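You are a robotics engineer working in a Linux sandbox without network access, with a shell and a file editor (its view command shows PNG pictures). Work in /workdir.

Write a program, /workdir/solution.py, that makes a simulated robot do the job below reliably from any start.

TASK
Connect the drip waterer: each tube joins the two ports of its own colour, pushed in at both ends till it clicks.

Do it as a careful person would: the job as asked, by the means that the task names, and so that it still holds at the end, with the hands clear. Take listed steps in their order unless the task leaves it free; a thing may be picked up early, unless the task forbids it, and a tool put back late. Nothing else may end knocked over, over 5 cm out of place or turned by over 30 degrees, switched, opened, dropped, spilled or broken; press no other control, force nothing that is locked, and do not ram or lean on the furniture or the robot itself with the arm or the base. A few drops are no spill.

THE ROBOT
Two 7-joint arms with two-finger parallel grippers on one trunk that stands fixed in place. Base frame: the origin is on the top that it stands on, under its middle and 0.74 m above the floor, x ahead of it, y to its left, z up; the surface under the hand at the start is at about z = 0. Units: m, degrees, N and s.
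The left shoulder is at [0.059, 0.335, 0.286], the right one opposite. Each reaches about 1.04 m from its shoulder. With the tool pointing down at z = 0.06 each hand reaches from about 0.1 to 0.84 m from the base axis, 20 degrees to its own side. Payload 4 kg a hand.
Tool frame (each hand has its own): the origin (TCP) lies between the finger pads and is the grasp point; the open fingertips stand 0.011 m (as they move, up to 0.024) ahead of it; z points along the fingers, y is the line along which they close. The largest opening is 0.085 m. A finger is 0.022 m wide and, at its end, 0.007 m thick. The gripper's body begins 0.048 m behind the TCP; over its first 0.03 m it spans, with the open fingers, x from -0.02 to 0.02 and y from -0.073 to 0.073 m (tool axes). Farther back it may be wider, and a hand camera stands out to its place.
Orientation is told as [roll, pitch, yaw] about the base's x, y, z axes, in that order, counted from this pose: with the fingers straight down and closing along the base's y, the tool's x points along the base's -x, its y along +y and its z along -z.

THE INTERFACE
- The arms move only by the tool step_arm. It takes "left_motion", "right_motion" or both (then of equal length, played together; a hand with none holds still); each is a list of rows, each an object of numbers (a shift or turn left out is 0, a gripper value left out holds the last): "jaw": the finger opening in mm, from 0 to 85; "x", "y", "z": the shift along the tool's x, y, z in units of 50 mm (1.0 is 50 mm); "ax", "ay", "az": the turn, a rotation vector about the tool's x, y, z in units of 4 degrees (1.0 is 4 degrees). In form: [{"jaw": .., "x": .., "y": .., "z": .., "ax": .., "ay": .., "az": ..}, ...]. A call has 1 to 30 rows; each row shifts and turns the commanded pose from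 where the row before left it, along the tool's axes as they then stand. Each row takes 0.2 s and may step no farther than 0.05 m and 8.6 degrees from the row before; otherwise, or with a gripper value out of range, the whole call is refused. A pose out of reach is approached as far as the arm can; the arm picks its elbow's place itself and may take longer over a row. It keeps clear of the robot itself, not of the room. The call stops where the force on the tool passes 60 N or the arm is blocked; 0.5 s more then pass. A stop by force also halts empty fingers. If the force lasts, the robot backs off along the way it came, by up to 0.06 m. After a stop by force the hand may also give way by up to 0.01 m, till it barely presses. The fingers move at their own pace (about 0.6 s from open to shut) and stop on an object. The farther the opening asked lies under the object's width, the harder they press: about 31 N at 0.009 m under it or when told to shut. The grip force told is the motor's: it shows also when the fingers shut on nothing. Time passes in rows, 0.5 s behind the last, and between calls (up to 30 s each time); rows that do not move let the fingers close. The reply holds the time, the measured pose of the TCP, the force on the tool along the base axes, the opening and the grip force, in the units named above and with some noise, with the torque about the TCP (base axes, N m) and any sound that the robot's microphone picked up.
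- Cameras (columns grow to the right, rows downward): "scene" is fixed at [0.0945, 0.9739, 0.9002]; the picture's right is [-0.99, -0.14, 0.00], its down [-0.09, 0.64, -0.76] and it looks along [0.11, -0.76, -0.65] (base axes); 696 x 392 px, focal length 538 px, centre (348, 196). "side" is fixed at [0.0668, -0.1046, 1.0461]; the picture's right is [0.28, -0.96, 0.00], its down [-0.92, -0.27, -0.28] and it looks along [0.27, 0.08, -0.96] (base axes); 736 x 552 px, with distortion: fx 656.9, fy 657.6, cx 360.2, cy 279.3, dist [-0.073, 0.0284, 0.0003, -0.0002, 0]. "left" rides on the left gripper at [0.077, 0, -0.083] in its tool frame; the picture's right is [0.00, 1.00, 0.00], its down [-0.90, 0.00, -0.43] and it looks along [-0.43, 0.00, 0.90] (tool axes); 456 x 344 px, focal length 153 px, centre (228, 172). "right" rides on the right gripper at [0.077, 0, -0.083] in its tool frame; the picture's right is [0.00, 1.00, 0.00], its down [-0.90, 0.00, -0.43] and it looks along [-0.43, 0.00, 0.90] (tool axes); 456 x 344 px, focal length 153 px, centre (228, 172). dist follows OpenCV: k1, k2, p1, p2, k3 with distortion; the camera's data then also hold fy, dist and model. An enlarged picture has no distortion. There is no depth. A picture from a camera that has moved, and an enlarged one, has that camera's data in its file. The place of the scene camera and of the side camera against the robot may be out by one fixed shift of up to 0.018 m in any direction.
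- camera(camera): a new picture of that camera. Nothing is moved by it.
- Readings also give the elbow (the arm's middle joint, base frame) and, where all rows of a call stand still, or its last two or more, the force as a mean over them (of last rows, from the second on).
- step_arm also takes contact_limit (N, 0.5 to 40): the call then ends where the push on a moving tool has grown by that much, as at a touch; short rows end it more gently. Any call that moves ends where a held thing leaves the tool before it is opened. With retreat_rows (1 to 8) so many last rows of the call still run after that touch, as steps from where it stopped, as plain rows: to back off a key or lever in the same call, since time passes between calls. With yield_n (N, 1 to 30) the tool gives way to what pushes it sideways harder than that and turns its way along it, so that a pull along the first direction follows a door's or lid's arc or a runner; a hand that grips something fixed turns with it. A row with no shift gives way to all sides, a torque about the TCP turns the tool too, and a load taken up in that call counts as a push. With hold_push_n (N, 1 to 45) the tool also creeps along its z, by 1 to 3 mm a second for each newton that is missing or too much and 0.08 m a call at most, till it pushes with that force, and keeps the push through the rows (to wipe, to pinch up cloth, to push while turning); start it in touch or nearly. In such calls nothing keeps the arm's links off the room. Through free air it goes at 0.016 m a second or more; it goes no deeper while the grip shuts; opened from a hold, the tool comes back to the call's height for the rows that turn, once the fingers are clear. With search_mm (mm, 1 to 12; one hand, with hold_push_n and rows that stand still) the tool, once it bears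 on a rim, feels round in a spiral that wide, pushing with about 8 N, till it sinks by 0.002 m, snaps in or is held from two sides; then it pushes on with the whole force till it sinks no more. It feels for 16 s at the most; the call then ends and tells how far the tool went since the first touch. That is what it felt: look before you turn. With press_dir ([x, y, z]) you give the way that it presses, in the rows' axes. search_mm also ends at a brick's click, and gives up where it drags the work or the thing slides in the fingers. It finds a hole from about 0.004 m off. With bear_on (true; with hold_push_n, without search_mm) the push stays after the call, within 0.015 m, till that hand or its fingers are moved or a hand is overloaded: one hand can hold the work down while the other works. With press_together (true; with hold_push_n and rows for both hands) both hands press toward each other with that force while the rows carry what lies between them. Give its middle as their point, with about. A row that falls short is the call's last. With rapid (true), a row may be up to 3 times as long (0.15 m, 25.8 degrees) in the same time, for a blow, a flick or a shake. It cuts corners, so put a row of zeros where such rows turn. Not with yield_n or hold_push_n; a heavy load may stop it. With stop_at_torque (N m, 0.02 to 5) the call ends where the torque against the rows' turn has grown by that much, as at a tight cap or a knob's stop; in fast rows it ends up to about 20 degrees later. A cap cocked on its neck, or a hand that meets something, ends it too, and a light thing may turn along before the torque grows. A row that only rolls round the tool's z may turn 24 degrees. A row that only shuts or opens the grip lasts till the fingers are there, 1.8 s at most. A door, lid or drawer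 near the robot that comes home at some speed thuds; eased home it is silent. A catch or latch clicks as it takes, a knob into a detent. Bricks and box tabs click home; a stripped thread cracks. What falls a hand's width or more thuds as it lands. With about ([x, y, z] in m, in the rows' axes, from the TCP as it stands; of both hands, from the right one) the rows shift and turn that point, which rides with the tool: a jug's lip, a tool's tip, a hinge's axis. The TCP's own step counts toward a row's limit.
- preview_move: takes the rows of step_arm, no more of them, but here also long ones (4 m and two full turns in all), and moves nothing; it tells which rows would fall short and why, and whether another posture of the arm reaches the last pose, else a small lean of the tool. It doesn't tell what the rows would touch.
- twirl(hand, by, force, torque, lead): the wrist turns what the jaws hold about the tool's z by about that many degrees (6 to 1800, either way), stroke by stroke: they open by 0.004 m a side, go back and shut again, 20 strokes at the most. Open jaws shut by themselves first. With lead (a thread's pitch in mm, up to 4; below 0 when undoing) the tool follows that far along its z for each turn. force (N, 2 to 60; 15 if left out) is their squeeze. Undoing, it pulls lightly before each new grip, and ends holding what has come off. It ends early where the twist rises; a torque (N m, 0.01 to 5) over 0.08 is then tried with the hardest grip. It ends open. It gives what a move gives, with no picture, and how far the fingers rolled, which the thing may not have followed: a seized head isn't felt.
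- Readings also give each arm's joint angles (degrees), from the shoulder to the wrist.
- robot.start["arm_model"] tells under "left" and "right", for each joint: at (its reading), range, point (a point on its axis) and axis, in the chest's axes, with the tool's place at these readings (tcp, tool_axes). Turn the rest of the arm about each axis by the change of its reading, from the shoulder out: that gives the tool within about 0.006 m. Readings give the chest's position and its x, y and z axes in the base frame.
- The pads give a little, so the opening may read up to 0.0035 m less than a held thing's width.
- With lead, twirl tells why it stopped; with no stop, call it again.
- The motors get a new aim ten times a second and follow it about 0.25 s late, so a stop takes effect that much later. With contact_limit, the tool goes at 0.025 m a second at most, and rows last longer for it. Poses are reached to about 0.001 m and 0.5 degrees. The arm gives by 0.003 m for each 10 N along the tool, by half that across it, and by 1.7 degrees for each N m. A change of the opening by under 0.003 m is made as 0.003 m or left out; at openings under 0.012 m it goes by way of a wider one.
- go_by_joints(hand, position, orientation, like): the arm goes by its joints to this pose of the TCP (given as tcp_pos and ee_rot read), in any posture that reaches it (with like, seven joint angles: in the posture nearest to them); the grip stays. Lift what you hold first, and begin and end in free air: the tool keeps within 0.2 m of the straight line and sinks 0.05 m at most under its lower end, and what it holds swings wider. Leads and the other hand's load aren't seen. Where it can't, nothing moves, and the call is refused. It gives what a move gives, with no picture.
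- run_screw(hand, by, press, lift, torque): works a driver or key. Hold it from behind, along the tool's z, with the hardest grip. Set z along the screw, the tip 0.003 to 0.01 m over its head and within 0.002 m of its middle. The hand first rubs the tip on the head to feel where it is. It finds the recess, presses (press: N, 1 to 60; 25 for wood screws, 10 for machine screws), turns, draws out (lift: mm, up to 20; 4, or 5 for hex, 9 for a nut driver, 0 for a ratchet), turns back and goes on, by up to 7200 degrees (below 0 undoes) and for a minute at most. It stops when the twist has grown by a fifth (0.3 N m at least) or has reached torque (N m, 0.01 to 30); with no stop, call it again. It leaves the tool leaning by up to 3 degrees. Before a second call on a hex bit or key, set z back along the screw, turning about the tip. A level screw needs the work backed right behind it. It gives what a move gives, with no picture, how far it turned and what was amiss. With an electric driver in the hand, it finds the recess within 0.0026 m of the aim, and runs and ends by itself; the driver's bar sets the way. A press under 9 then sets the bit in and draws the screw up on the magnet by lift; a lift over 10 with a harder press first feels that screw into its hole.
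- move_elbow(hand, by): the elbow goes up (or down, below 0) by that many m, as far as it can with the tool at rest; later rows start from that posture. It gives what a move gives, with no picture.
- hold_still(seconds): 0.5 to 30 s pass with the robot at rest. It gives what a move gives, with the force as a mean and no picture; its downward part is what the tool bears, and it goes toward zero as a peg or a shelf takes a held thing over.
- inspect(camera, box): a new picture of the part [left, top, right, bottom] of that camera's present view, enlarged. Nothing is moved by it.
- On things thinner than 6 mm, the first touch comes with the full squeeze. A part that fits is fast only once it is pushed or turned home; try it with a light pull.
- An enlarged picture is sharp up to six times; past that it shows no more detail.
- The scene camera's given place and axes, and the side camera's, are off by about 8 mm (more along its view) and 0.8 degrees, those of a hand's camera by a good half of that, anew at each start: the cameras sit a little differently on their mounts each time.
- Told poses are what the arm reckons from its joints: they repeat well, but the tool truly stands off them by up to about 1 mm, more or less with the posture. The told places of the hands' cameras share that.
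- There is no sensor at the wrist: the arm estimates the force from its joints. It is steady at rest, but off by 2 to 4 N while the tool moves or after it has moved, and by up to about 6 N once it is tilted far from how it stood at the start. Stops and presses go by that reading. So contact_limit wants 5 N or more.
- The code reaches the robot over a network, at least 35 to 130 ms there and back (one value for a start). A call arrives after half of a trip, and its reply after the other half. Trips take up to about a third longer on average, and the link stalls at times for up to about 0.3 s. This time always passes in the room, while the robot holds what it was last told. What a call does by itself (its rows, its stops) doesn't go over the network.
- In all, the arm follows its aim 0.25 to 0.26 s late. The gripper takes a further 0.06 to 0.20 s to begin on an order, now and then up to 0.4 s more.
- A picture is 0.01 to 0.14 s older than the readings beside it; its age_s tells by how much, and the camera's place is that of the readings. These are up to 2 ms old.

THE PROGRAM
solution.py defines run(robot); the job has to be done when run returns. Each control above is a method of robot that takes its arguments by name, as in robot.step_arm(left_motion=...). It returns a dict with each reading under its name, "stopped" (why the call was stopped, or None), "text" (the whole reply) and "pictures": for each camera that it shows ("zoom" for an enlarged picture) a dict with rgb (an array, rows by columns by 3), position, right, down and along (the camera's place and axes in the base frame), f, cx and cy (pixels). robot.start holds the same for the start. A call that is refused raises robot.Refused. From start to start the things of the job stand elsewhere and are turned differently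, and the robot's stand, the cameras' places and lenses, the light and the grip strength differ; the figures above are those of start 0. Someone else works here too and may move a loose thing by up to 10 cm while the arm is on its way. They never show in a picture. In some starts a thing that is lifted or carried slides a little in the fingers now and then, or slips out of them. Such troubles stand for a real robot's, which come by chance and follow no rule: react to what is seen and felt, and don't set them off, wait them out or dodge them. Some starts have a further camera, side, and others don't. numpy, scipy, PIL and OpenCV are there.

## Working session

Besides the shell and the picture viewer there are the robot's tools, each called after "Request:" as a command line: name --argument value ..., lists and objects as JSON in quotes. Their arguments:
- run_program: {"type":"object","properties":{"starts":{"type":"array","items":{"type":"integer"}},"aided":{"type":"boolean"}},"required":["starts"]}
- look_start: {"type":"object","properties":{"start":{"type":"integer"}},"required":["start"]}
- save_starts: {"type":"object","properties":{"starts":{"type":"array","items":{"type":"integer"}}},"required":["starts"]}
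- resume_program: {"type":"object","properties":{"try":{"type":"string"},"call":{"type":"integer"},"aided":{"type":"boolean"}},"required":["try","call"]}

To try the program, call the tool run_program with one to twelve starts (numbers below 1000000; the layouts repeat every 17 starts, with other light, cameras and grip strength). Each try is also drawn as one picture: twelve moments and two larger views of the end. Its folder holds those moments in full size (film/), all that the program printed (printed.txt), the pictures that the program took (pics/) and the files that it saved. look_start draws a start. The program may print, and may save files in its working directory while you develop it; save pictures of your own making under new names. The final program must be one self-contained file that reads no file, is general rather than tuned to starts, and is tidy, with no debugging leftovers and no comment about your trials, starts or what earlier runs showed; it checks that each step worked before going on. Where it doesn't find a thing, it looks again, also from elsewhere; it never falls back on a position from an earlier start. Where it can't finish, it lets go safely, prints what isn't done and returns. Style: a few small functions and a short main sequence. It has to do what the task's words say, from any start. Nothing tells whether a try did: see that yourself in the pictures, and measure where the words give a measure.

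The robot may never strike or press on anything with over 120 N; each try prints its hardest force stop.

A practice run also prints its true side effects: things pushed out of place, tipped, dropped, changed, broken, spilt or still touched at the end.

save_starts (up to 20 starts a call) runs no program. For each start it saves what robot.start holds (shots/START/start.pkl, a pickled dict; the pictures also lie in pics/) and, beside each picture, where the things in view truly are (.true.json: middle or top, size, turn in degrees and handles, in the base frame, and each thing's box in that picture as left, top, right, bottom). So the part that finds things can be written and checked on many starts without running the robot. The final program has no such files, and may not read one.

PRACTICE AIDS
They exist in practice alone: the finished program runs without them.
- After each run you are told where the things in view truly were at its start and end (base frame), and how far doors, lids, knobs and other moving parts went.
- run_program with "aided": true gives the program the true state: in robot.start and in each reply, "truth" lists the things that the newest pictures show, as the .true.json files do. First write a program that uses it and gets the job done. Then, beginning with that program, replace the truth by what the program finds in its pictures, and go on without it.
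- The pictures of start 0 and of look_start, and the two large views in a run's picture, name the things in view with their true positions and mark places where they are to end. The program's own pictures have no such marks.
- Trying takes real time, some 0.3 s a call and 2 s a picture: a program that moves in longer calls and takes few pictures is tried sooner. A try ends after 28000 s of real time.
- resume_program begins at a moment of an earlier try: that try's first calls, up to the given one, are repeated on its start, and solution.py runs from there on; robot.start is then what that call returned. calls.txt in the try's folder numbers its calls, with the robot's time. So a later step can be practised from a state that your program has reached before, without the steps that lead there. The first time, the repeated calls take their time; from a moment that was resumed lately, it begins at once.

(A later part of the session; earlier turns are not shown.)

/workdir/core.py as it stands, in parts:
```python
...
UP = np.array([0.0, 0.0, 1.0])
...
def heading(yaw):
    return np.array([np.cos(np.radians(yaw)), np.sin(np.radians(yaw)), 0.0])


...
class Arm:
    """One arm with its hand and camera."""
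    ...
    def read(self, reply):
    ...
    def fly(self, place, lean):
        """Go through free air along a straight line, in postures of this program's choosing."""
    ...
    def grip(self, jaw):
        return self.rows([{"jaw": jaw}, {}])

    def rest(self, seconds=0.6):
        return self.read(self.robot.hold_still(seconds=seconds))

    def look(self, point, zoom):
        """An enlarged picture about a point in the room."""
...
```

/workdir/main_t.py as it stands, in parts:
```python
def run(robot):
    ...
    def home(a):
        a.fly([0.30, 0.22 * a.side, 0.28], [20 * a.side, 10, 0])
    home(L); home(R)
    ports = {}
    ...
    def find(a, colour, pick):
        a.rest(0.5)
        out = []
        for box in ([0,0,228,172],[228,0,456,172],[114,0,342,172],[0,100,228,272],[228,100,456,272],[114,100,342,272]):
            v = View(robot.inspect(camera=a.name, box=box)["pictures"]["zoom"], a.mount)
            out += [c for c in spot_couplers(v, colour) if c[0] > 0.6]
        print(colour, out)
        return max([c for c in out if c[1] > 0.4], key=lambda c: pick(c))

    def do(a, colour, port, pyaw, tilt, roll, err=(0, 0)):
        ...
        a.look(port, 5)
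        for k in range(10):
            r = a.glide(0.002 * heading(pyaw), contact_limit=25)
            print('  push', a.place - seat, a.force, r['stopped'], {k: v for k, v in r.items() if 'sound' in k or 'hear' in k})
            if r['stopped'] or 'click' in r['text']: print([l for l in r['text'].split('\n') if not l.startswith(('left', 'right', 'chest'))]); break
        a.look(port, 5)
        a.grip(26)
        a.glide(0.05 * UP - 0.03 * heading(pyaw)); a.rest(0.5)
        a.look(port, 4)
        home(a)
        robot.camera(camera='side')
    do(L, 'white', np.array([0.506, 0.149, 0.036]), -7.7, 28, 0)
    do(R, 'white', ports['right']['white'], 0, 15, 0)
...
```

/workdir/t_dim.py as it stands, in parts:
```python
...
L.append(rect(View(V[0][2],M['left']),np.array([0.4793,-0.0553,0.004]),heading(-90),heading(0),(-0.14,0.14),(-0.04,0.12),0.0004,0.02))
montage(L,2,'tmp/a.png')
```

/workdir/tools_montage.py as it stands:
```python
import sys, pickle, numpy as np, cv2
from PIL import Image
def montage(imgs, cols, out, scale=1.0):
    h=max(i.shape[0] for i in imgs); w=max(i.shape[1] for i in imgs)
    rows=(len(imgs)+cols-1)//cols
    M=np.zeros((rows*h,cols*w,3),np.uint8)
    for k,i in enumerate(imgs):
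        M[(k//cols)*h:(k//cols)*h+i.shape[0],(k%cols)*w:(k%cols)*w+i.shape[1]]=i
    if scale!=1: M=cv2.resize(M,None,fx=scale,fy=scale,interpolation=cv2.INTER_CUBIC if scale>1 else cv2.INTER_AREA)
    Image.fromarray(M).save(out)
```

Request:
run_program --starts '[0]'

```text
start 0: the program crashed; ended at 21 s after 15 calls; force stops 0; side effects: none; picture: runs/005_start0/film.png
truly, at the start (base frame, m): red tube middle [0.183, 0.018, 0.003]; red coupler middle [0.209, 0.297, 0.007], turned -7.0 degrees; red coupler middle [0.157, -0.26, 0.007], turned -8.0 degrees; blue tube middle [0.265, -0.01, 0.003]; blue coupler middle [0.286, 0.239, 0.007], turned -7.0 degrees; blue coupler middle [0.244, -0.258, 0.007], turned -7.0 degrees; green tube middle [0.349, -0.223, 0.004]; green coupler middle [0.324, -0.04, 0.007], turned 6.0 degrees; green coupler middle [0.375, -0.406, 0.007], turned 6.0 degrees; yellow tube middle [0.407, -0.216, 0.004]; yellow coupler middle [0.365, -0.068, 0.007], turned 15.0 degrees; yellow coupler middle [0.449, -0.365, 0.007], turned 15.0 degrees; white tube middle [0.346, 0.233, 0.004]; white coupler middle [0.293, 0.368, 0.007], turned 20.0 degrees; white coupler middle [0.398, 0.099, 0.007], turned 20.0 degrees; black velvet planter middle [0.537, 0.32, 0.077], turned -78.0 degrees
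truly, at the end (base frame, m): red tube middle [0.183, 0.018, 0.003]; red coupler middle [0.209, 0.297, 0.007], turned -7.0 degrees; red coupler middle [0.157, -0.26, 0.007], turned -8.0 degrees; blue tube middle [0.265, -0.01, 0.003]; blue coupler middle [0.286, 0.239, 0.007], turned -7.0 degrees; blue coupler middle [0.244, -0.258, 0.007], turned -7.0 degrees; green tube middle [0.349, -0.223, 0.004]; green coupler middle [0.324, -0.04, 0.007], turned 6.0 degrees; green coupler middle [0.375, -0.406, 0.007], turned 6.0 degrees; yellow tube middle [0.407, -0.216, 0.004]; yellow coupler middle [0.365, -0.068, 0.007], turned 15.0 degrees; yellow coupler middle [0.449, -0.365, 0.007], turned 15.0 degrees; white tube middle [0.346, 0.233, 0.004]; white coupler middle [0.293, 0.368, 0.007], turned 20.0 degrees; white coupler middle [0.398, 0.099, 0.007], turned 20.0 degrees; silver dragon planter middle [0.557, -0.277, 0.077], turned -78.0 degrees
Traceback (most recent call last):
  File "solution.py", line 334, in run
    a.fly(C - back*heading(yaw) + up*UP, [yaw, tilt, 0]); a.rest(1.0)
    ~~~~~^^^^^^^^^^^^^^^^^^^^^^^^^^^^^^^^^^^^^^^^^^^^^^^
  File "solution.py", line 211, in fly
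    self.read(self.robot.go_by_joints(hand=self.name, position=aim.tolist(), orientation=angles.tolist(), like=joints.tolist()))
              ~~~~~~~~~~~~~~~~~~~~~~~^^^^^^^^^^^^^^^^^^^^^^^^^^^^^^^^^^^^^^^^^^^^^^^^^^^^^^^^^^^^^^^^^^^^^^^^^^^^^^^^^^^^^^^^^^
Refused: it found no way there; nothing moved
```

```bash
cd /workdir; python3 - <<'E'
s=open('main_t.py').read()
s=s.replace("""        a.fly([0.30, 0.22 * a.side, 0.28], [20 * a.side, 10, 0])
""","""        a.fly([0.42, 0.36 * a.side, 0.38], [45 * a.side, 0, 0])
""")
s=s.replace("""        a.rest(0.5)
        out = []
""","""        a.fly([0.30, 0.08 * a.side, 0.28], [0, 10, 0])
        a.rest(0.5)
        out = []
""")
s=s.replace("""        a.look(port, 4)
        home(a)
""","""        a.look(port, 4)
        a.fly(a.place + 0.12 * UP - 0.03 * heading(pyaw), a.lean)
        home(a)
""")
open('main_t.py','w').write(s)
E
cat core.py core2.py main_t.py > solution.py
```

```text
(no output)
```

Request:
run_program --starts '[0]'

```text
start 0: the program ran to its end; ended at 321 s after 261 calls; force stops 0; side effects: none; picture: runs/006_start0/film.png
truly, at the start (base frame, m): red tube middle [0.183, 0.018, 0.003]; red coupler middle [0.209, 0.297, 0.007], turned -7.0 degrees; red coupler middle [0.157, -0.26, 0.007], turned -8.0 degrees; blue tube middle [0.265, -0.01, 0.003]; blue coupler middle [0.286, 0.239, 0.007], turned -7.0 degrees; blue coupler middle [0.244, -0.258, 0.007], turned -7.0 degrees; green tube middle [0.349, -0.223, 0.004]; green coupler middle [0.324, -0.04, 0.007], turned 6.0 degrees; green coupler middle [0.375, -0.406, 0.007], turned 6.0 degrees; yellow tube middle [0.407, -0.216, 0.004]; yellow coupler middle [0.365, -0.068, 0.007], turned 15.0 degrees; yellow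 coupler middle [0.449, -0.365, 0.007], turned 15.0 degrees; white tube middle [0.346, 0.233, 0.004]; white coupler middle [0.293, 0.368, 0.007], turned 20.0 degrees; white coupler middle [0.398, 0.099, 0.007], turned 20.0 degrees; black velvet planter middle [0.537, 0.32, 0.077], turned -78.0 degrees
truly, at the end (base frame, m): red tube middle [0.183, 0.018, 0.003]; red coupler middle [0.209, 0.297, 0.007], turned -7.0 degrees; red coupler middle [0.157, -0.26, 0.007], turned -8.0 degrees; blue tube middle [0.358, 0.112, 0.016]; blue coupler middle [0.471, 0.265, 0.036], turned -78.0 degrees; blue coupler middle [0.469, -0.015, 0.036], turned 97.0 degrees; green tube middle [0.349, -0.223, 0.004]; green coupler middle [0.324, -0.04, 0.007], turned 6.0 degrees; green coupler middle [0.375, -0.406, 0.007], turned 6.0 degrees; yellow tube middle [0.407, -0.216, 0.004]; yellow coupler middle [0.365, -0.068, 0.007], turned 15.0 degrees; yellow coupler middle [0.449, -0.365, 0.007], turned 15.0 degrees; white tube middle [0.411, 0.09, 0.027]; white coupler middle [0.496, 0.151, 0.036], turned -152.0 degrees; white coupler middle [0.469, 0.025, 0.036], turned 92.0 degrees; black velvet planter middle [0.537, 0.32, 0.077], turned -78.0 degrees

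  push [-0.011  -0.0016 -0.0007] [-1.9 -1.1 -1.1] None {}
  push [-0.01   -0.0015 -0.0004] [-1.7 -0.1 -1.9] None {}
  push [-0.009  -0.0014 -0.0008] [-4.  -0.8 -1. ] None {}
  push [-0.0081 -0.0016 -0.0005] [-5.1 -0.8 -0.6] None {}
  push [-0.0061 -0.0016 -0.0005] [-5.  -0.8 -0.1] None {}
  push [-0.0054 -0.0013 -0.0007] [-7.  -1.5  1. ] None {}
  push [-0.0043 -0.0016 -0.0005] [-10.1  -1.9   1.8] None {}
  push [-0.0003 -0.0015 -0.0005] [-4.9 -1.9 -0.5] None {'heard': 'snap'}
blue [(np.float32(0.90196836), np.float32(0.4722947), array([0.2961, 0.2796, 0.0075]), np.float64(60.21899167230288)), (np.float32(0.89557123), np.float32(0.5024861), array([0.2963, 0.28  , 0.0075]), np.float64(59.75419745412708)), (np.float32(0.68755436), np.float32(0.8652621), array([ 0.5085, -0.0271,  0.0075]), np.float64(-86.44688338735853)), (np.float32(0.9066953), np.float32(0.49356288), array([0.2961, 0.2796, 0.0075]), np.float64(60.24409088770838)), (np.float32(0.63513935), np.float32(0.0), array([0.5071, 0.2859, 0.0075]), np.float64(79.00411455435028)), (np.float32(0.6654169), np.float32(0.9278268), array([ 0.5067, -0.0193,  0.0075]), np.float64(106.25608508496742)), (np.float32(0.8962339), np.float32(0.4743609), array([0.296 , 0.2796, 0.0075]), np.float64(60.459278220946885)), (np.float32(0.63887954), np.float32(0.0), array([0.5069, 0.2833, 0.0075]), np.float64(-102.00860646291244)), (np.float32(0.63375044), np.float32(0.0), array([0.5072, 0.286 , 0.0075]), np.float64(78.64640713229454))]
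   fly left [0.291 0.271 0.078] [59.7542 15.      0.    ] strain 1.19 [ -6.  31. -53. 143.  66.  43.  17.] [ -4.3  30.5 -50.6 143.2  66.2  42.2  17. ] None
close [ 0.2947  0.2797 60.0031] (np.float32(0.9459086), np.float32(0.63649535))
down [ 0.0013 -0.0011  0.0006] [0.3 0.1 1.1] None
grip 0.0148 30.2 [0.4 0.1 1.1]
before [-0.0157 -0.0027  0.0002] [-0.1  0.7  0.2] [  7.   38.9 -28.7 120.5  64.4  44.   84.2]
  push [-0.0136 -0.0019  0.0001] [-0.3  1.4  1.9] None {}
  push [-0.0121 -0.0018 -0.0001] [0.2 1.7 2. ] None {}
  push [-0.0102 -0.0018 -0.0003] [0.3 1.2 0.5] None {}
  push [-0.0099 -0.0007  0.0002] [-3.5  0.9  2.7] None {}
  push [-0.0081 -0.0003  0.0003] [-4.8  2.2  3.5] None {}
  push [-0.0062  0.0004  0.0003] [-3.9  3.1  3.7] None {}
  push [-0.0054  0.0003  0.0005] [-6.6  2.4  4.2] None {}
  push [-0.005   0.0005  0.0004] [-8.8  1.2  4.2] None {}
  push [-0.0043  0.0008  0.0003] [-11.6   0.4   4.8] None {}
  push [-0.0005  0.0017  0.0004] [-7.7  1.9  3.4] None {'heard': 'snap'}
```

```bash
cd /workdir; sed 's/np.float64//g; s/array//g; s/np.float32//g' runs/006_start0/printed.txt | cut -c1-260 | head -60; ls runs/006_start0/pics | grep png | tr '\n' ' '
```

```text
left [-0.0014 -0.0003 -0.0027 -0.0105 -0.0025 -0.0038] {'red': ([ 0.4792, -0.0546,  0.036 ]), 'yellow': ([ 0.4791, -0.1345,  0.0359]), 'green': ([ 0.4792, -0.0945,  0.036 ]), 'blue': ([ 0.4792, -0.0147,  0.036 ]), 'white': ([0.4792, 0.0251, 0.0361])} -0.127422
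right [ 0.003  -0.0001 -0.0092 -0.0039 -0.0024 -0.006 ] {'red': ([ 0.4796, -0.0538,  0.0367]), 'yellow': ([ 0.4796, -0.1337,  0.0371]), 'green': ([ 0.4796, -0.0938,  0.0369]), 'blue': ([ 0.4797, -0.0139,  0.0364]), 'white': ([0.4798, 0.026 , 0.0362])} -0.30440
white [((0.7477544), (0.38132653), ([0.3965, 0.1034, 0.0075]), (124.6232567443987)), ((0.9402208), (0.7781988), ([0.2944, 0.3663, 0.0075]), (111.44735595431052)), ((0.87003785), (0.5907108), ([0.3983, 0.0993, 0.0075]), (-67.90819814571722)), ((0.6577209), (0.9
close [  0.2926   0.3667 111.0861] ((0.97582805), (0.5584662))
down [-0.0003  0.0004 -0.0001] [1.  0.7 2.6] None
grip 0.0148 30.8 [1.1 0.9 2.7]
before [-0.0158  0.0027 -0.0005] [ 0.2 -0.4  0.2] [ -2.3  44.5 -46.4 132.1 111.9  42.7  53.4]
  push [-0.0138  0.0018 -0.0006] [-1.2  0.7  0.7] None {}
  push [-0.012   0.0023  0.0002] [-1.   0.8 -0.2] None {}
  push [-0.0103  0.0019 -0.0008] [-0.3  0.1  0.6] None {}
  push [-0.0085  0.0015  0.0004] [-1.8  1.3  0.7] None {}
  push [-0.0073  0.0014  0.0005] [-3.3  2.3  1.1] None {}
  push [-0.0055  0.001   0.0004] [-4.1  3.3  0.6] None {}
  push [-0.005   0.0009  0.0004] [-6.9  4.6  1. ] None {}
  push [-0.0041  0.0009  0.0004] [-9.1  4.5  2.3] None {}
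  push [-0.0031  0.0007  0.0005] [-12.6   5.    2.4] None {}
  push [0.0012 0.0001 0.0007] [-8.6  3.9  2.4] None {'heard': 'snap'}
white [((0.8434092), (0.5621615), ([ 0.3749, -0.018 ,  0.0075]), (-65.28710781808076)), ((0.7695016), (0.00014118067), ([ 0.3742, -0.0158,  0.0075]), (116.02935571772798)), ((0.8472297), (0.5488794), ([ 0.3747, -0.0175,  0.0075]), (-63.571015784089695)), ((0.8
close [  0.3746  -0.0167 -63.5861] ((0.93638426), (0.71646404))
down [ 0.0007 -0.0006 -0.0003] [0.6 1.6 0. ] None
grip 0.0156 30.4 [1.5 1.4 1.9]
before [-0.0156 -0.0003  0.0001] [ 0.   1.7 -1.1] [ 28.   46.3 -33.4 100.4  56.6  42.9  85.4]
  push [-0.0136 -0.0001 -0.    ] [ 0.5  1.9 -2. ] None {}
  push [-0.0123  0.0003  0.0002] [-0.2  3.5 -2.2] None {}
  push [-0.0102  0.0004 -0.0002] [-0.9  3.2 -2.4] None {}
  push [-0.0092 -0.0003 -0.0005] [-3.1  1.  -2.1] None {}
  push [-0.009  -0.002  -0.0005] [-4.5 -0.9 -0.7] None {}
  push [-0.0085 -0.0018 -0.0006] [-8.3 -3.1  1.4] None {}
  push [-0.0054 -0.0021 -0.0005] [-5.5 -0.6 -0.8] None {}
  push [-0.0048 -0.0021 -0.0002] [-8.1 -2.2  1.7] None {}
  push [-0.004  -0.0023 -0.0003] [-10.   -2.1   2. ] None {}
  push [ 0.0005 -0.0021 -0.0002] [-7.3 -1.7  0.8] None {'heard': 'snap'}
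blue [((0.9022379), (0.78050625), ([ 0.2446, -0.2576,  0.0075]), (-95.21241992312446)), ((0.7915051), (0.5341127), ([0.285 , 0.2328, 0.0075]), (-102.49092966306307)), ((0.9088585), (0.8007982), ([ 0.2445, -0.2574,  0.0075]), (-95.543410871621)), ((0.604087), (
close [  0.2447  -0.2561 -94.9903] ((0.96045274), (0.87735814))
down [ 0.001  -0.0001  0.0004] [ 0.6  0.5 -0.7] None
grip 0.0148 30.7 [ 0.7  0.5 -0.7]
before [-0.0166 -0.      0.    ] [ 0.4  1.5 -0.7] [ 21.1  45.6 -38.5 106.   62.5  43.2  81.3]
  push [-0.0145  0.0003 -0.0003] [-0.1  1.5 -1.4] None {}
  push [-0.0124  0.0004 -0.0006] [ 0.8  1.8 -1.8] None {}
  push [-0.011  -0.0016 -0.0007] [-1.9 -1.1 -1.1] None {}
  push [-0.01   -0.0015 -0.0004] [-1.7 -0.1 -1.9] None {}
  push [-0.009  -0.0014 -0.0008] [-4.  -0.8 -1. ] None {}
  push [-0.0081 -0.0016 -0.0005] [-5.1 -0.8 -0.6] None {}
  push [-0.0061 -0.0016 -0.0005] [-5.  -0.8 -0.1] None {}
  push [-0.0054 -0.0013 -0.0007] [-7.  -1.5  1. ] None {}
  push [-0.0043 -0.0016 -0.0005] [-10.1  -1.9   1.8] None {}
  push [-0.0003 -0.0015 -0.0005] [-4.9 -1.9 -0.5] None {'heard': 'snap'}
blue [((0.90196836), (0.4722947), ([0.2961, 0.2796, 0.0075]), (60.21899167230288)), ((0.89557123), (0.5024861), ([0.2963, 0.28  , 0.0075]), (59.75419745412708)), ((0.68755436), (0.8652621), ([ 0.5085, -0.0271,  0.0075]), (-86.44688338735853)), ((0.9066953), (0
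   fly left [0.291 0.271 0.078] [59.7542 15.      0.    ] strain 1.19 [ -6.  31. -53. 143.  66.  43.  17.] [ -4.3  30.5 -50.6 143.2  66.2  42.2  17. ] None
close [ 0.2947  0.2797 60.0031] ((0.9459086), (0.63649535))
down [ 0.0013 -0.0011  0.0006] [0.3 0.1 1.1] None
grip 0.0148 30.2 [0.4 0.1 1.1]
before [-0.0157 -0.0027  0.0002] [-0.1  0.7  0.2] [  7.   38.9 -28.7 120.5  64.4  44.   84.2]
  push [-0.0136 -0.0019  0.0001] [-0.3  1.4  1.9] None {}
  push [-0.0121 -0.0018 -0.0001] [0.2 1.7 2. ] None {}
  push [-0.0102 -0.0018 -0.0003] [0.3 1.2 0.5] None {}
  push [-0.0099 -0.0007  0.0002] [-3.5  0.9  2.7] None {}
  push [-0.0081 -0.0003  0.0003] [-4.8  2.2  3.5] None {}
  push [-0.0062  0.0004  0.0003] [-3.9  3.1  3.7] None {}
  push [-0.0054  0.0003  0.0005] [-6.6  2.4  4.2] None {}
000_left.png 000_right.png 000_scene.png 000_side.png 012_zoom.png 016_zoom.png 019_zoom.png 023_zoom.png 027_zoom.png 040_zoom.png 043_zoom.png 047_zoom.png 051_zoom.png 055_zoom.png 067_zoom.png 068_zoom.png 069_zoom.png 070_zoom.png 071_zoom.png 072_zoom.png 081_zoom.png 086_zoom.png 090_zoom.png 096_zoom.png 101_zoom.png 114_zoom.png 118_zoom.png 123_side.png 129_zoom.png 130_zoom.png 131_zoom.png 132_zoom.png 133_zoom.png 134_zoom.png 141_zoom.png 147_zoom.png 150_zoom.png 155_zoom.png 160_zoom.png 172_zoom.png 176_zoom.png 183_side.png 189_zoom.png 190_zoom.png 191_zoom.png 192_zoom.png 193_zoom.png 194_zoom.png 201_zoom.png 206_zoom.png 209_zoom.png 215_zoom.png 220_zoom.png 232_zoom.png 236_zoom.png 242_side.png 247_zoom.png 248_zoom.png 249_zoom.png 250_zoom.png 251_zoom.png 252_zoom.png 259_zoom.png 264_zoom.png 268_zoom.png 271_zoom.png 276_zoom.png 288_zoom.png 292_zoom.png 296_side.png 
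```

```bash
cd /workdir; cat > mont.py <<'E'
import sys, glob
from tools_montage import *
d, cols, scale = sys.argv[1], int(sys.argv[2]), float(sys.argv[3])
L=[]
for n in sys.argv[4:]:
    f=[g for g in sorted(glob.glob(f'{d}/pics/{int(n):03d}_*.png'))][0]
    i=np.array(Image.open(f).convert('RGB')); cv2.putText(i,n,(5,20),0,0.6,(255,255,0),2); L.append(i)
montage(L,cols,'tmp/a.png',scale)
E
python3 mont.py runs/006_start0 2 0.8 123 183 242 296; cp tmp/a.png tmp/b.png; python3 mont.py runs/006_start0 4 0.9 86 90 101 118 150 155 160 172 209 220 271 276
```

```text
(no output)
```

View /workdir/tmp/a.png

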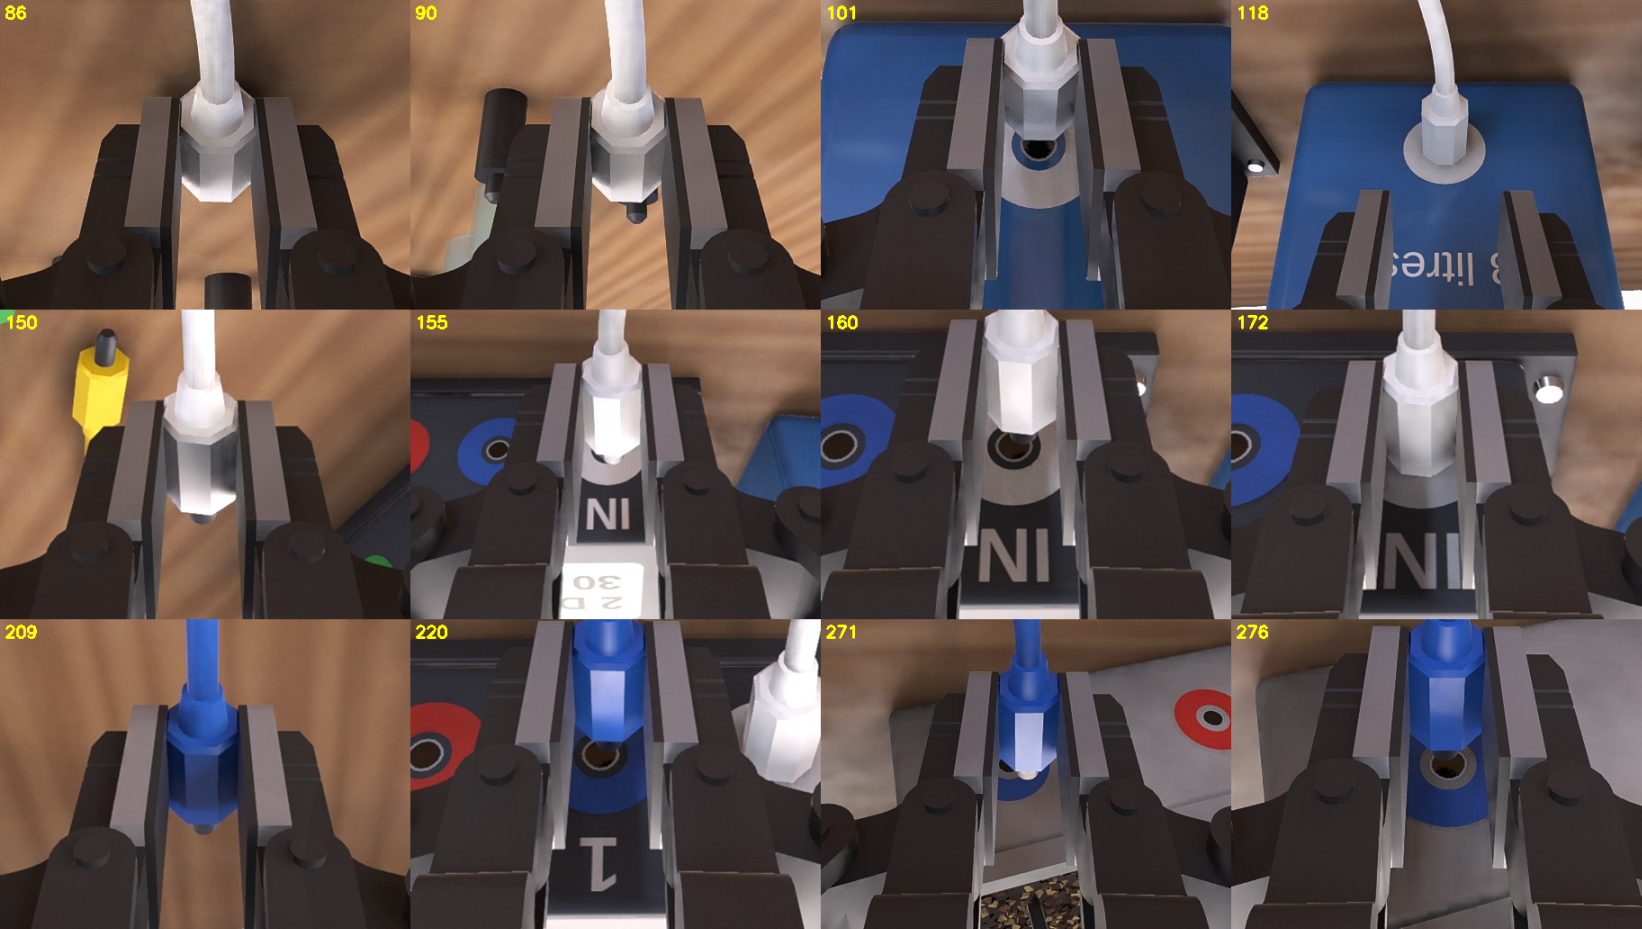

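View /workdir/tmp/b.png

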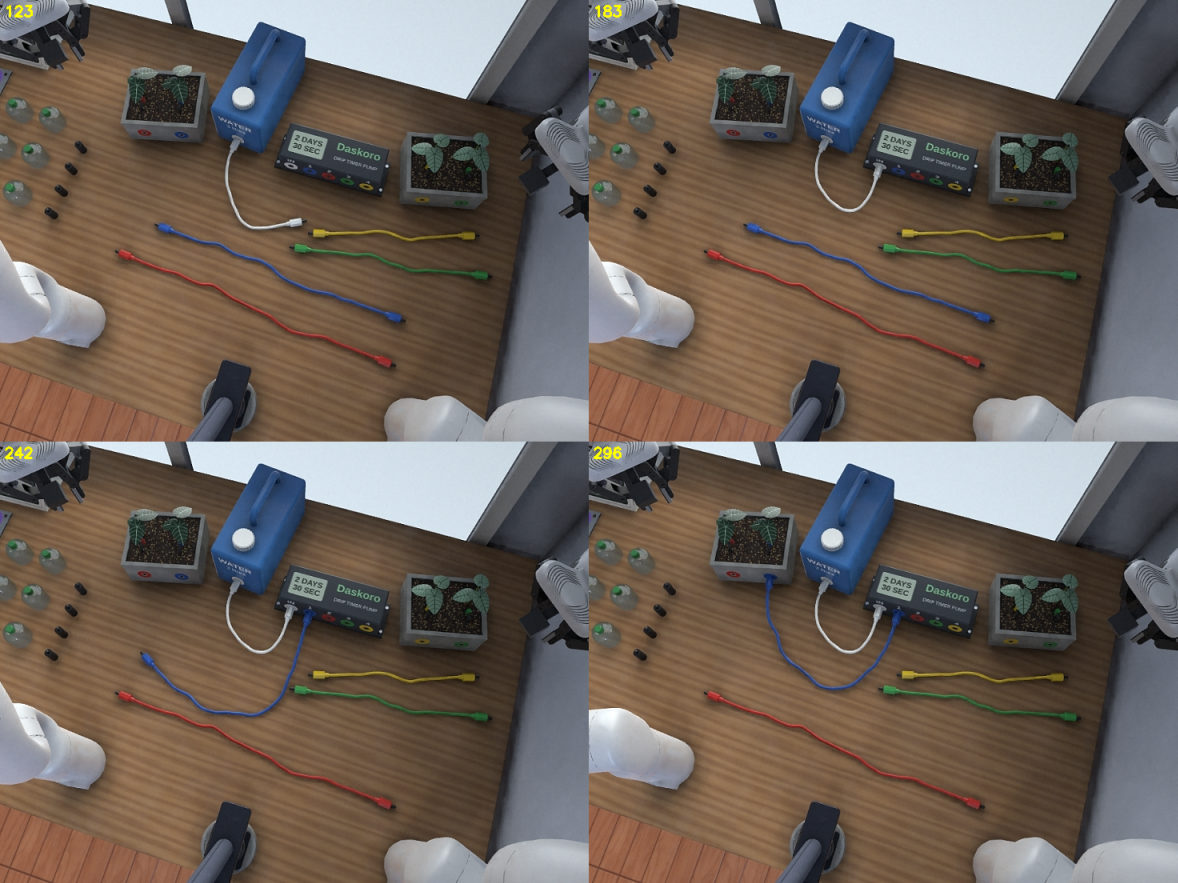

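```bash
cd /workdir; cat > main_t.py <<'E'


def panorama(arm):
    whole = np.zeros((688, 1368, 3), np.uint8)
    for top in (0, 114):
        for left in (0, 152, 304):
            tile = arm.robot.inspect(camera=arm.name, box=[left, top, left + 152, top + 115])["pictures"]["zoom"]
            scale = 459 / tile["f"]
            shift = np.array([684, 516]) - 0.5 - scale * (np.array([tile["cx"], tile["cy"]]) - 0.5)
            cv2.warpAffine(tile["rgb"], np.c_[np.eye(2) * scale, shift], whole.shape[1::-1], whole, borderMode=cv2.BORDER_TRANSPARENT)
    return {**tile, "rgb": whole, "f": 459.0, "cx": 684.0, "cy": 516.0}


def run(robot):
    import pickle, time
    t0 = time.time()
    np.set_printoptions(precision=4, suppress=True, linewidth=200)
    L, R = Arm(robot, "left"), Arm(robot, "right")
    def home(a):
        a.fly([0.42, 0.36 * a.side, 0.38], [45 * a.side, 0, 0])
    home(R)
    out = {}
    for a in (L, R):
        a.fly([0.28, 0.03 * a.side, 0.38], [0, 12, 0]); a.rest(0.8)
        print(a.joints, a.reply[a.name + '_elbow'])
        out[a.name, 'pano'] = panorama(a)
        C = np.array([0.48, -0.055, 0.036]); pics = []
        for yaw, tilt, back, up in [(0,15,0.12,0.14),(-30,15,0.11,0.11),(0,0,0.07,0.12),(30,15,0.11,0.11),(0,35,0.08,0.07)]:
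            a.fly(C - back*heading(yaw) + up*UP, [yaw, tilt, 0]); a.rest(0.8)
            pics.append(a.look(C, 2.4).picture)
        out[a.name, 'cal'] = pics
        a.fly([0.36, -0.05, 0.2], [0, 10, 0])
        a.grip(15); a.rest(0.5)
        out[a.name, 'fingers'] = a.look(a.place, 6).picture, a.place, a.axes, a.opening
        home(a)
    pickle.dump(out, open('data.pkl', 'wb'))
    print('real', time.time() - t0)
E
cat core.py core2.py main_t.py > solution.py
```

```text
(no output)
```

Request:
run_program --starts '[1,2,3,4,7,8]'

```text
start 1: the program ran to its end; ended at 89 s after 67 calls; force stops 0; side effects: none; picture: runs/007_start1/film.png
truly, at the start (base frame, m): red tube middle [0.222, -0.002, 0.003]; red coupler middle [0.22, 0.277, 0.007], turned -2.0 degrees; red coupler middle [0.224, -0.282, 0.007], turned -2.0 degrees; blue tube middle [0.314, 0.079, 0.005]; blue coupler middle [0.286, 0.325, 0.007], turned -9.0 degrees; blue coupler middle [0.412, -0.14, 0.008], turned 134.0 degrees; green tube middle [0.305, -0.12, 0.004]; green coupler middle [0.336, 0.062, 0.007], turned -7.0 degrees; green coupler middle [0.275, -0.302, 0.007], turned -9.0 degrees; yellow tube middle [0.359, -0.189, 0.004]; yellow coupler middle [0.369, -0.035, 0.007], turned -17.0 degrees; yellow coupler middle [0.348, -0.343, 0.007], turned -7.0 degrees; white tube middle [0.368, 0.257, 0.004]; white coupler middle [0.357, 0.401, 0.007], turned 3.0 degrees; white coupler middle [0.378, 0.113, 0.007], turned 3.0 degrees; silver dragon planter middle [0.499, -0.298, 0.077], turned -107.0 degrees
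truly, at the end (base frame, m): red tube middle [0.222, -0.002, 0.003]; red coupler middle [0.22, 0.277, 0.007], turned -2.0 degrees; red coupler middle [0.224, -0.282, 0.007], turned -2.0 degrees; blue tube middle [0.314, 0.079, 0.005]; blue coupler middle [0.286, 0.325, 0.007], turned -9.0 degrees; blue coupler middle [0.412, -0.14, 0.008], turned 134.0 degrees; green tube middle [0.305, -0.12, 0.004]; green coupler middle [0.336, 0.062, 0.007], turned -7.0 degrees; green coupler middle [0.275, -0.302, 0.007], turned -9.0 degrees; yellow tube middle [0.359, -0.189, 0.004]; yellow coupler middle [0.369, -0.035, 0.007], turned -17.0 degrees; yellow coupler middle [0.348, -0.343, 0.007], turned -7.0 degrees; white tube middle [0.368, 0.257, 0.004]; white coupler middle [0.357, 0.401, 0.007], turned 3.0 degrees; white coupler middle [0.378, 0.113, 0.007], turned 3.0 degrees; silver dragon planter middle [0.499, -0.298, 0.077], turned -107.0 degrees
[ 44.2   4.1 -19.6  90.2  12.1  80.7 114.7] [0.0841, 0.3152, 0.7059]
[ 46.9   4.  -16.7  90.3  12.   80.7 115. ] [0.0829, -0.314, 0.7059]
real 53.244277238845825

start 2: the program ran to its end; ended at 88 s after 68 calls; force stops 0; side effects: none; picture: runs/007_start2/film.png
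truly, at the start (base frame, m): red tube middle [0.286, 0.124, 0.003]; red coupler middle [0.341, 0.398, 0.007], turned -13.0 degrees; red coupler middle [0.231, -0.15, 0.007], turned -13.0 degrees; blue tube middle [0.414, -0.04, 0.003]; blue coupler middle [0.418, 0.209, 0.007], turned -3.0 degrees; blue coupler middle [0.409, -0.29, 0.007], turned -3.0 degrees; green tube middle [0.443, -0.046, 0.004]; green coupler middle [0.43, 0.138, 0.007], turned 3.0 degrees; green coupler middle [0.457, -0.23, 0.007], turned 3.0 degrees; yellow tube middle [0.378, -0.216, 0.004]; yellow coupler middle [0.375, -0.061, 0.007], turned 0.0 degrees; yellow coupler middle [0.382, -0.37, 0.007], turned 0.0 degrees; white tube middle [0.383, 0.171, 0.004]; white coupler middle [0.379, 0.315, 0.007], turned 0.0 degrees; white coupler middle [0.386, 0.027, 0.007], turned 0.0 degrees; silver dragon planter middle [0.629, -0.247, 0.077], turned -103.0 degrees
truly, at the end (base frame, m): red tube middle [0.286, 0.124, 0.003]; red coupler middle [0.341, 0.398, 0.007], turned -13.0 degrees; red coupler middle [0.231, -0.15, 0.007], turned -13.0 degrees; blue tube middle [0.414, -0.04, 0.003]; blue coupler middle [0.418, 0.209, 0.007], turned -3.0 degrees; blue coupler middle [0.409, -0.29, 0.007], turned -3.0 degrees; green tube middle [0.443, -0.046, 0.004]; green coupler middle [0.43, 0.138, 0.007], turned 3.0 degrees; green coupler middle [0.457, -0.23, 0.007], turned 3.0 degrees; yellow tube middle [0.378, -0.216, 0.004]; yellow coupler middle [0.375, -0.061, 0.007], turned 0.0 degrees; yellow coupler middle [0.382, -0.37, 0.007], turned 0.0 degrees; white tube middle [0.383, 0.171, 0.004]; white coupler middle [0.379, 0.315, 0.007], turned 0.0 degrees; white coupler middle [0.386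, 0.027, 0.007], turned 0.0 degrees; black velvet planter middle [0.539, 0.319, 0.077], turned -87.0 degrees
[ 45.7   4.2 -18.1  90.2  12.2  80.8 114.6] [0.0841, 0.314, 0.7058]
[ 42.3   4.  -21.6  90.5  12.3  80.4 114.6] [0.0842, -0.3159, 0.7059]
real 54.91132426261902

start 3: the program ran to its end; ended at 88 s after 68 calls; force stops 0; side effects: none; picture: runs/007_start3/film.png
truly, at the start (base frame, m): red tube middle [0.218, 0.072, 0.003]; red coupler middle [0.229, 0.352, 0.007], turned -4.0 degrees; red coupler middle [0.207, -0.207, 0.007], turned -4.0 degrees; blue tube middle [0.287, 0.074, 0.003]; blue coupler middle [0.287, 0.324, 0.007], turned -2.0 degrees; blue coupler middle [0.287, -0.175, 0.007], turned -2.0 degrees; green tube middle [0.326, -0.155, 0.004]; green coupler middle [0.319, 0.029, 0.007], turned 8.0 degrees; green coupler middle [0.337, -0.339, 0.007], turned 3.0 degrees; yellow tube middle [0.342, -0.202, 0.006]; yellow coupler middle [0.297, -0.055, 0.008], turned 98.0 degrees; yellow coupler middle [0.381, -0.351, 0.007], turned 11.0 degrees; white tube middle [0.342, 0.243, 0.004]; white coupler middle [0.32, 0.386, 0.007], turned 8.0 degrees; white coupler middle [0.364, 0.1, 0.007], turned 7.0 degrees; silver dragon planter middle [0.547, -0.295, 0.077], turned -101.0 degrees
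truly, at the end (base frame, m): red tube middle [0.218, 0.072, 0.003]; red coupler middle [0.229, 0.352, 0.007], turned -4.0 degrees; red coupler middle [0.207, -0.207, 0.007], turned -4.0 degrees; blue tube middle [0.287, 0.074, 0.003]; blue coupler middle [0.287, 0.324, 0.007], turned -2.0 degrees; blue coupler middle [0.287, -0.175, 0.007], turned -2.0 degrees; green tube middle [0.326, -0.155, 0.004]; green coupler middle [0.319, 0.029, 0.007], turned 8.0 degrees; green coupler middle [0.337, -0.339, 0.007], turned 3.0 degrees; yellow tube middle [0.342, -0.202, 0.006]; yellow coupler middle [0.297, -0.055, 0.008], turned 98.0 degrees; yellow coupler middle [0.381, -0.351, 0.007], turned 11.0 degrees; white tube middle [0.342, 0.243, 0.004]; white coupler middle [0.32, 0.386, 0.007], turned 8.0 degrees; white coupler middle [0.364, 0.1, 0.007], turned 7.0 degrees; silver dragon planter middle [0.547, -0.295, 0.077], turned -101.0 degrees
[ 44.7   4.1 -19.1  90.4  12.2  80.6 115.1] [0.0839, 0.3149, 0.7058]
[ 43.6   4.  -20.2  90.5  12.2  80.3 114.9] [0.084, -0.3148, 0.7062]
real 52.73825430870056

start 4: the program ran to its end; ended at 92 s after 68 calls; force stops 0; side effects: none; picture: runs/007_start4/film.png
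truly, at the start (base frame, m): red tube middle [0.235, -0.008, 0.003]; red coupler middle [0.217, 0.271, 0.007], turned 2.0 degrees; red coupler middle [0.252, -0.287, 0.007], turned 1.0 degrees; blue tube middle [0.395, 0.083, 0.006]; blue coupler middle [0.329, 0.317, 0.008], turned 117.0 degrees; blue coupler middle [0.447, -0.156, 0.008], turned 112.0 degrees; green tube middle [0.347, -0.22, 0.004]; green coupler middle [0.305, -0.041, 0.007], turned 12.0 degrees; green coupler middle [0.391, -0.4, 0.007], turned 12.0 degrees; yellow tube middle [0.412, -0.128, 0.004]; yellow coupler middle [0.417, 0.026, 0.007], turned 1.0 degrees; yellow coupler middle [0.408, -0.282, 0.007], turned -1.0 degrees; white tube middle [0.366, 0.242, 0.004]; white coupler middle [0.384, 0.383, 0.007], turned 0.0 degrees; white coupler middle [0.335, 0.102, 0.007], turned -9.0 degrees; water canister middle [0.554, 0.139, 0.083], turned -95.0 degrees
truly, at the end (base frame, m): red tube middle [0.235, -0.008, 0.003]; red coupler middle [0.217, 0.271, 0.007], turned 2.0 degrees; red coupler middle [0.252, -0.287, 0.007], turned 1.0 degrees; blue tube middle [0.395, 0.083, 0.006]; blue coupler middle [0.329, 0.317, 0.008], turned 117.0 degrees; blue coupler middle [0.447, -0.156, 0.008], turned 112.0 degrees; green tube middle [0.347, -0.22, 0.004]; green coupler middle [0.305, -0.041, 0.007], turned 12.0 degrees; green coupler middle [0.391, -0.4, 0.007], turned 12.0 degrees; yellow tube middle [0.412, -0.128, 0.004]; yellow coupler middle [0.417, 0.026, 0.007], turned 1.0 degrees; yellow coupler middle [0.408, -0.282, 0.007], turned -1.0 degrees; white tube middle [0.366, 0.242, 0.004]; white coupler middle [0.384, 0.383, 0.007], turned 0.0 degrees; white coupler middle [0.335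, 0.102, 0.007], turned -9.0 degrees; black velvet planter middle [0.493, 0.333, 0.077], turned -74.0 degrees
[ 42.    4.2 -22.4  90.4  12.7  80.6 114. ] [0.0849, 0.315, 0.706]
[ 40.4   4.3 -23.6  90.3  12.4  80.6 114.6] [0.0859, -0.3159, 0.7061]
real 55.09836554527283

start 7: the program ran to its end; ended at 91 s after 67 calls; force stops 0; side effects: none; picture: runs/007_start7/film.png
truly, at the start (base frame, m): red tube middle [0.19, 0.05, 0.003]; red coupler middle [0.143, 0.326, 0.007], turned 8.0 degrees; red coupler middle [0.238, -0.225, 0.007], turned 8.0 degrees; blue tube middle [0.366, 0.148, 0.003]; blue coupler middle [0.424, 0.39, 0.007], turned -15.0 degrees; blue coupler middle [0.308, -0.095, 0.007], turned -16.0 degrees; green tube middle [0.425, -0.081, 0.004]; green coupler middle [0.418, 0.103, 0.007], turned 1.0 degrees; green coupler middle [0.432, -0.266, 0.007], turned 1.0 degrees; yellow tube middle [0.387, -0.214, 0.004]; yellow coupler middle [0.386, -0.059, 0.007], turned -1.0 degrees; yellow coupler middle [0.388, -0.368, 0.007], turned -1.0 degrees; white tube middle [0.309, 0.151, 0.004]; white coupler middle [0.313, 0.295, 0.007], turned -3.0 degrees; white coupler middle [0.305, 0.007, 0.007], turned -3.0 degrees; water canister middle [0.57, 0.151, 0.083], turned -88.0 degrees
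truly, at the end (base frame, m): red tube middle [0.19, 0.05, 0.003]; red coupler middle [0.143, 0.326, 0.007], turned 8.0 degrees; red coupler middle [0.238, -0.225, 0.007], turned 8.0 degrees; blue tube middle [0.366, 0.148, 0.003]; blue coupler middle [0.424, 0.39, 0.007], turned -15.0 degrees; blue coupler middle [0.308, -0.095, 0.007], turned -16.0 degrees; green tube middle [0.425, -0.081, 0.004]; green coupler middle [0.418, 0.103, 0.007], turned 1.0 degrees; green coupler middle [0.432, -0.266, 0.007], turned 1.0 degrees; yellow tube middle [0.387, -0.214, 0.004]; yellow coupler middle [0.386, -0.059, 0.007], turned -1.0 degrees; yellow coupler middle [0.388, -0.368, 0.007], turned -1.0 degrees; white tube middle [0.309, 0.151, 0.004]; white coupler middle [0.313, 0.295, 0.007], turned -3.0 degrees; white coupler middle [0.305, 0.007, 0.007], turned -3.0 degrees; black velvet planter middle [0.562, 0.326, 0.077], turned -78.0 degrees
[ 41.9   4.4 -22.1  90.1  12.4  80.9 114.7] [0.0859, 0.3142, 0.7061]
[ 44.7   4.2 -19.1  90.2  12.2  80.8 114.8] [0.0839, -0.314, 0.706]
real 54.124977827072144

start 8: the program ran to its end; ended at 94 s after 68 calls; force stops 0; side effects: none; picture: runs/007_start8/film.png
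truly, at the start (base frame, m): red tube middle [0.278, 0.136, 0.003]; red coupler middle [0.225, 0.41, 0.007], turned 12.0 degrees; red coupler middle [0.295, -0.142, 0.007], turned -8.0 degrees; blue tube middle [0.262, -0.067, 0.003]; blue coupler middle [0.262, 0.182, 0.007], turned -2.0 degrees; blue coupler middle [0.262, -0.317, 0.007], turned -2.0 degrees; green tube middle [0.381, -0.145, 0.004]; green coupler middle [0.318, 0.028, 0.007], turned 21.0 degrees; green coupler middle [0.445, -0.318, 0.007], turned 22.0 degrees; yellow tube middle [0.365, -0.189, 0.006]; yellow coupler middle [0.408, -0.041, 0.008], turned 68.0 degrees; yellow coupler middle [0.348, -0.342, 0.007], turned -7.0 degrees; white tube middle [0.395, 0.089, 0.004]; white coupler middle [0.36, 0.23, 0.007], turned 9.0 degrees; white coupler middle [0.43, -0.051, 0.007], turned 7.0 degrees; water canister middle [0.601, 0.134, 0.083], turned -94.0 degrees
truly, at the end (base frame, m): red tube middle [0.278, 0.136, 0.003]; red coupler middle [0.225, 0.41, 0.007], turned 12.0 degrees; red coupler middle [0.295, -0.142, 0.007], turned -8.0 degrees; blue tube middle [0.262, -0.067, 0.003]; blue coupler middle [0.262, 0.182, 0.007], turned -2.0 degrees; blue coupler middle [0.262, -0.317, 0.007], turned -2.0 degrees; green tube middle [0.381, -0.145, 0.004]; green coupler middle [0.318, 0.028, 0.007], turned 21.0 degrees; green coupler middle [0.445, -0.318, 0.007], turned 22.0 degrees; yellow tube middle [0.365, -0.189, 0.006]; yellow coupler middle [0.408, -0.041, 0.008], turned 68.0 degrees; yellow coupler middle [0.348, -0.342, 0.007], turned -7.0 degrees; white tube middle [0.395, 0.089, 0.004]; white coupler middle [0.36, 0.23, 0.007], turned 9.0 degrees; white coupler middle [0.43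, -0.051, 0.007], turned 7.0 degrees; black velvet planter middle [0.567, 0.335, 0.077], turned -66.0 degrees
[ 40.8   4.3 -23.4  90.2  12.7  80.7 114.4] [0.0857, 0.315, 0.7061]
[ 44.3   4.1 -19.5  90.3  12.2  80.6 114.9] [0.084, -0.315, 0.7061]
real 54.409916162490845
```

```bash
cd /workdir; tail -n 3 runs/0*_start[1-8]/printed.txt | tail -30 | cut -c1-200
```

```text
==> runs/007_start1/printed.txt <==
[ 44.2   4.1 -19.6  90.2  12.1  80.7 114.7] [0.0841, 0.3152, 0.7059]
[ 46.9   4.  -16.7  90.3  12.   80.7 115. ] [0.0829, -0.314, 0.7059]
real 53.244277238845825

==> runs/007_start2/printed.txt <==
[ 45.7   4.2 -18.1  90.2  12.2  80.8 114.6] [0.0841, 0.314, 0.7058]
[ 42.3   4.  -21.6  90.5  12.3  80.4 114.6] [0.0842, -0.3159, 0.7059]
real 54.91132426261902

==> runs/007_start3/printed.txt <==
[ 44.7   4.1 -19.1  90.4  12.2  80.6 115.1] [0.0839, 0.3149, 0.7058]
[ 43.6   4.  -20.2  90.5  12.2  80.3 114.9] [0.084, -0.3148, 0.7062]
real 52.73825430870056

==> runs/007_start4/printed.txt <==
[ 42.    4.2 -22.4  90.4  12.7  80.6 114. ] [0.0849, 0.315, 0.706]
[ 40.4   4.3 -23.6  90.3  12.4  80.6 114.6] [0.0859, -0.3159, 0.7061]
real 55.09836554527283

==> runs/007_start7/printed.txt <==
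[ 41.9   4.4 -22.1  90.1  12.4  80.9 114.7] [0.0859, 0.3142, 0.7061]
[ 44.7   4.2 -19.1  90.2  12.2  80.8 114.8] [0.0839, -0.314, 0.706]
real 54.124977827072144

==> runs/007_start8/printed.txt <==
[ 40.8   4.3 -23.4  90.2  12.7  80.7 114.4] [0.0857, 0.315, 0.7061]
[ 44.3   4.1 -19.5  90.3  12.2  80.6 114.9] [0.084, -0.315, 0.7061]
real 54.409916162490845
```

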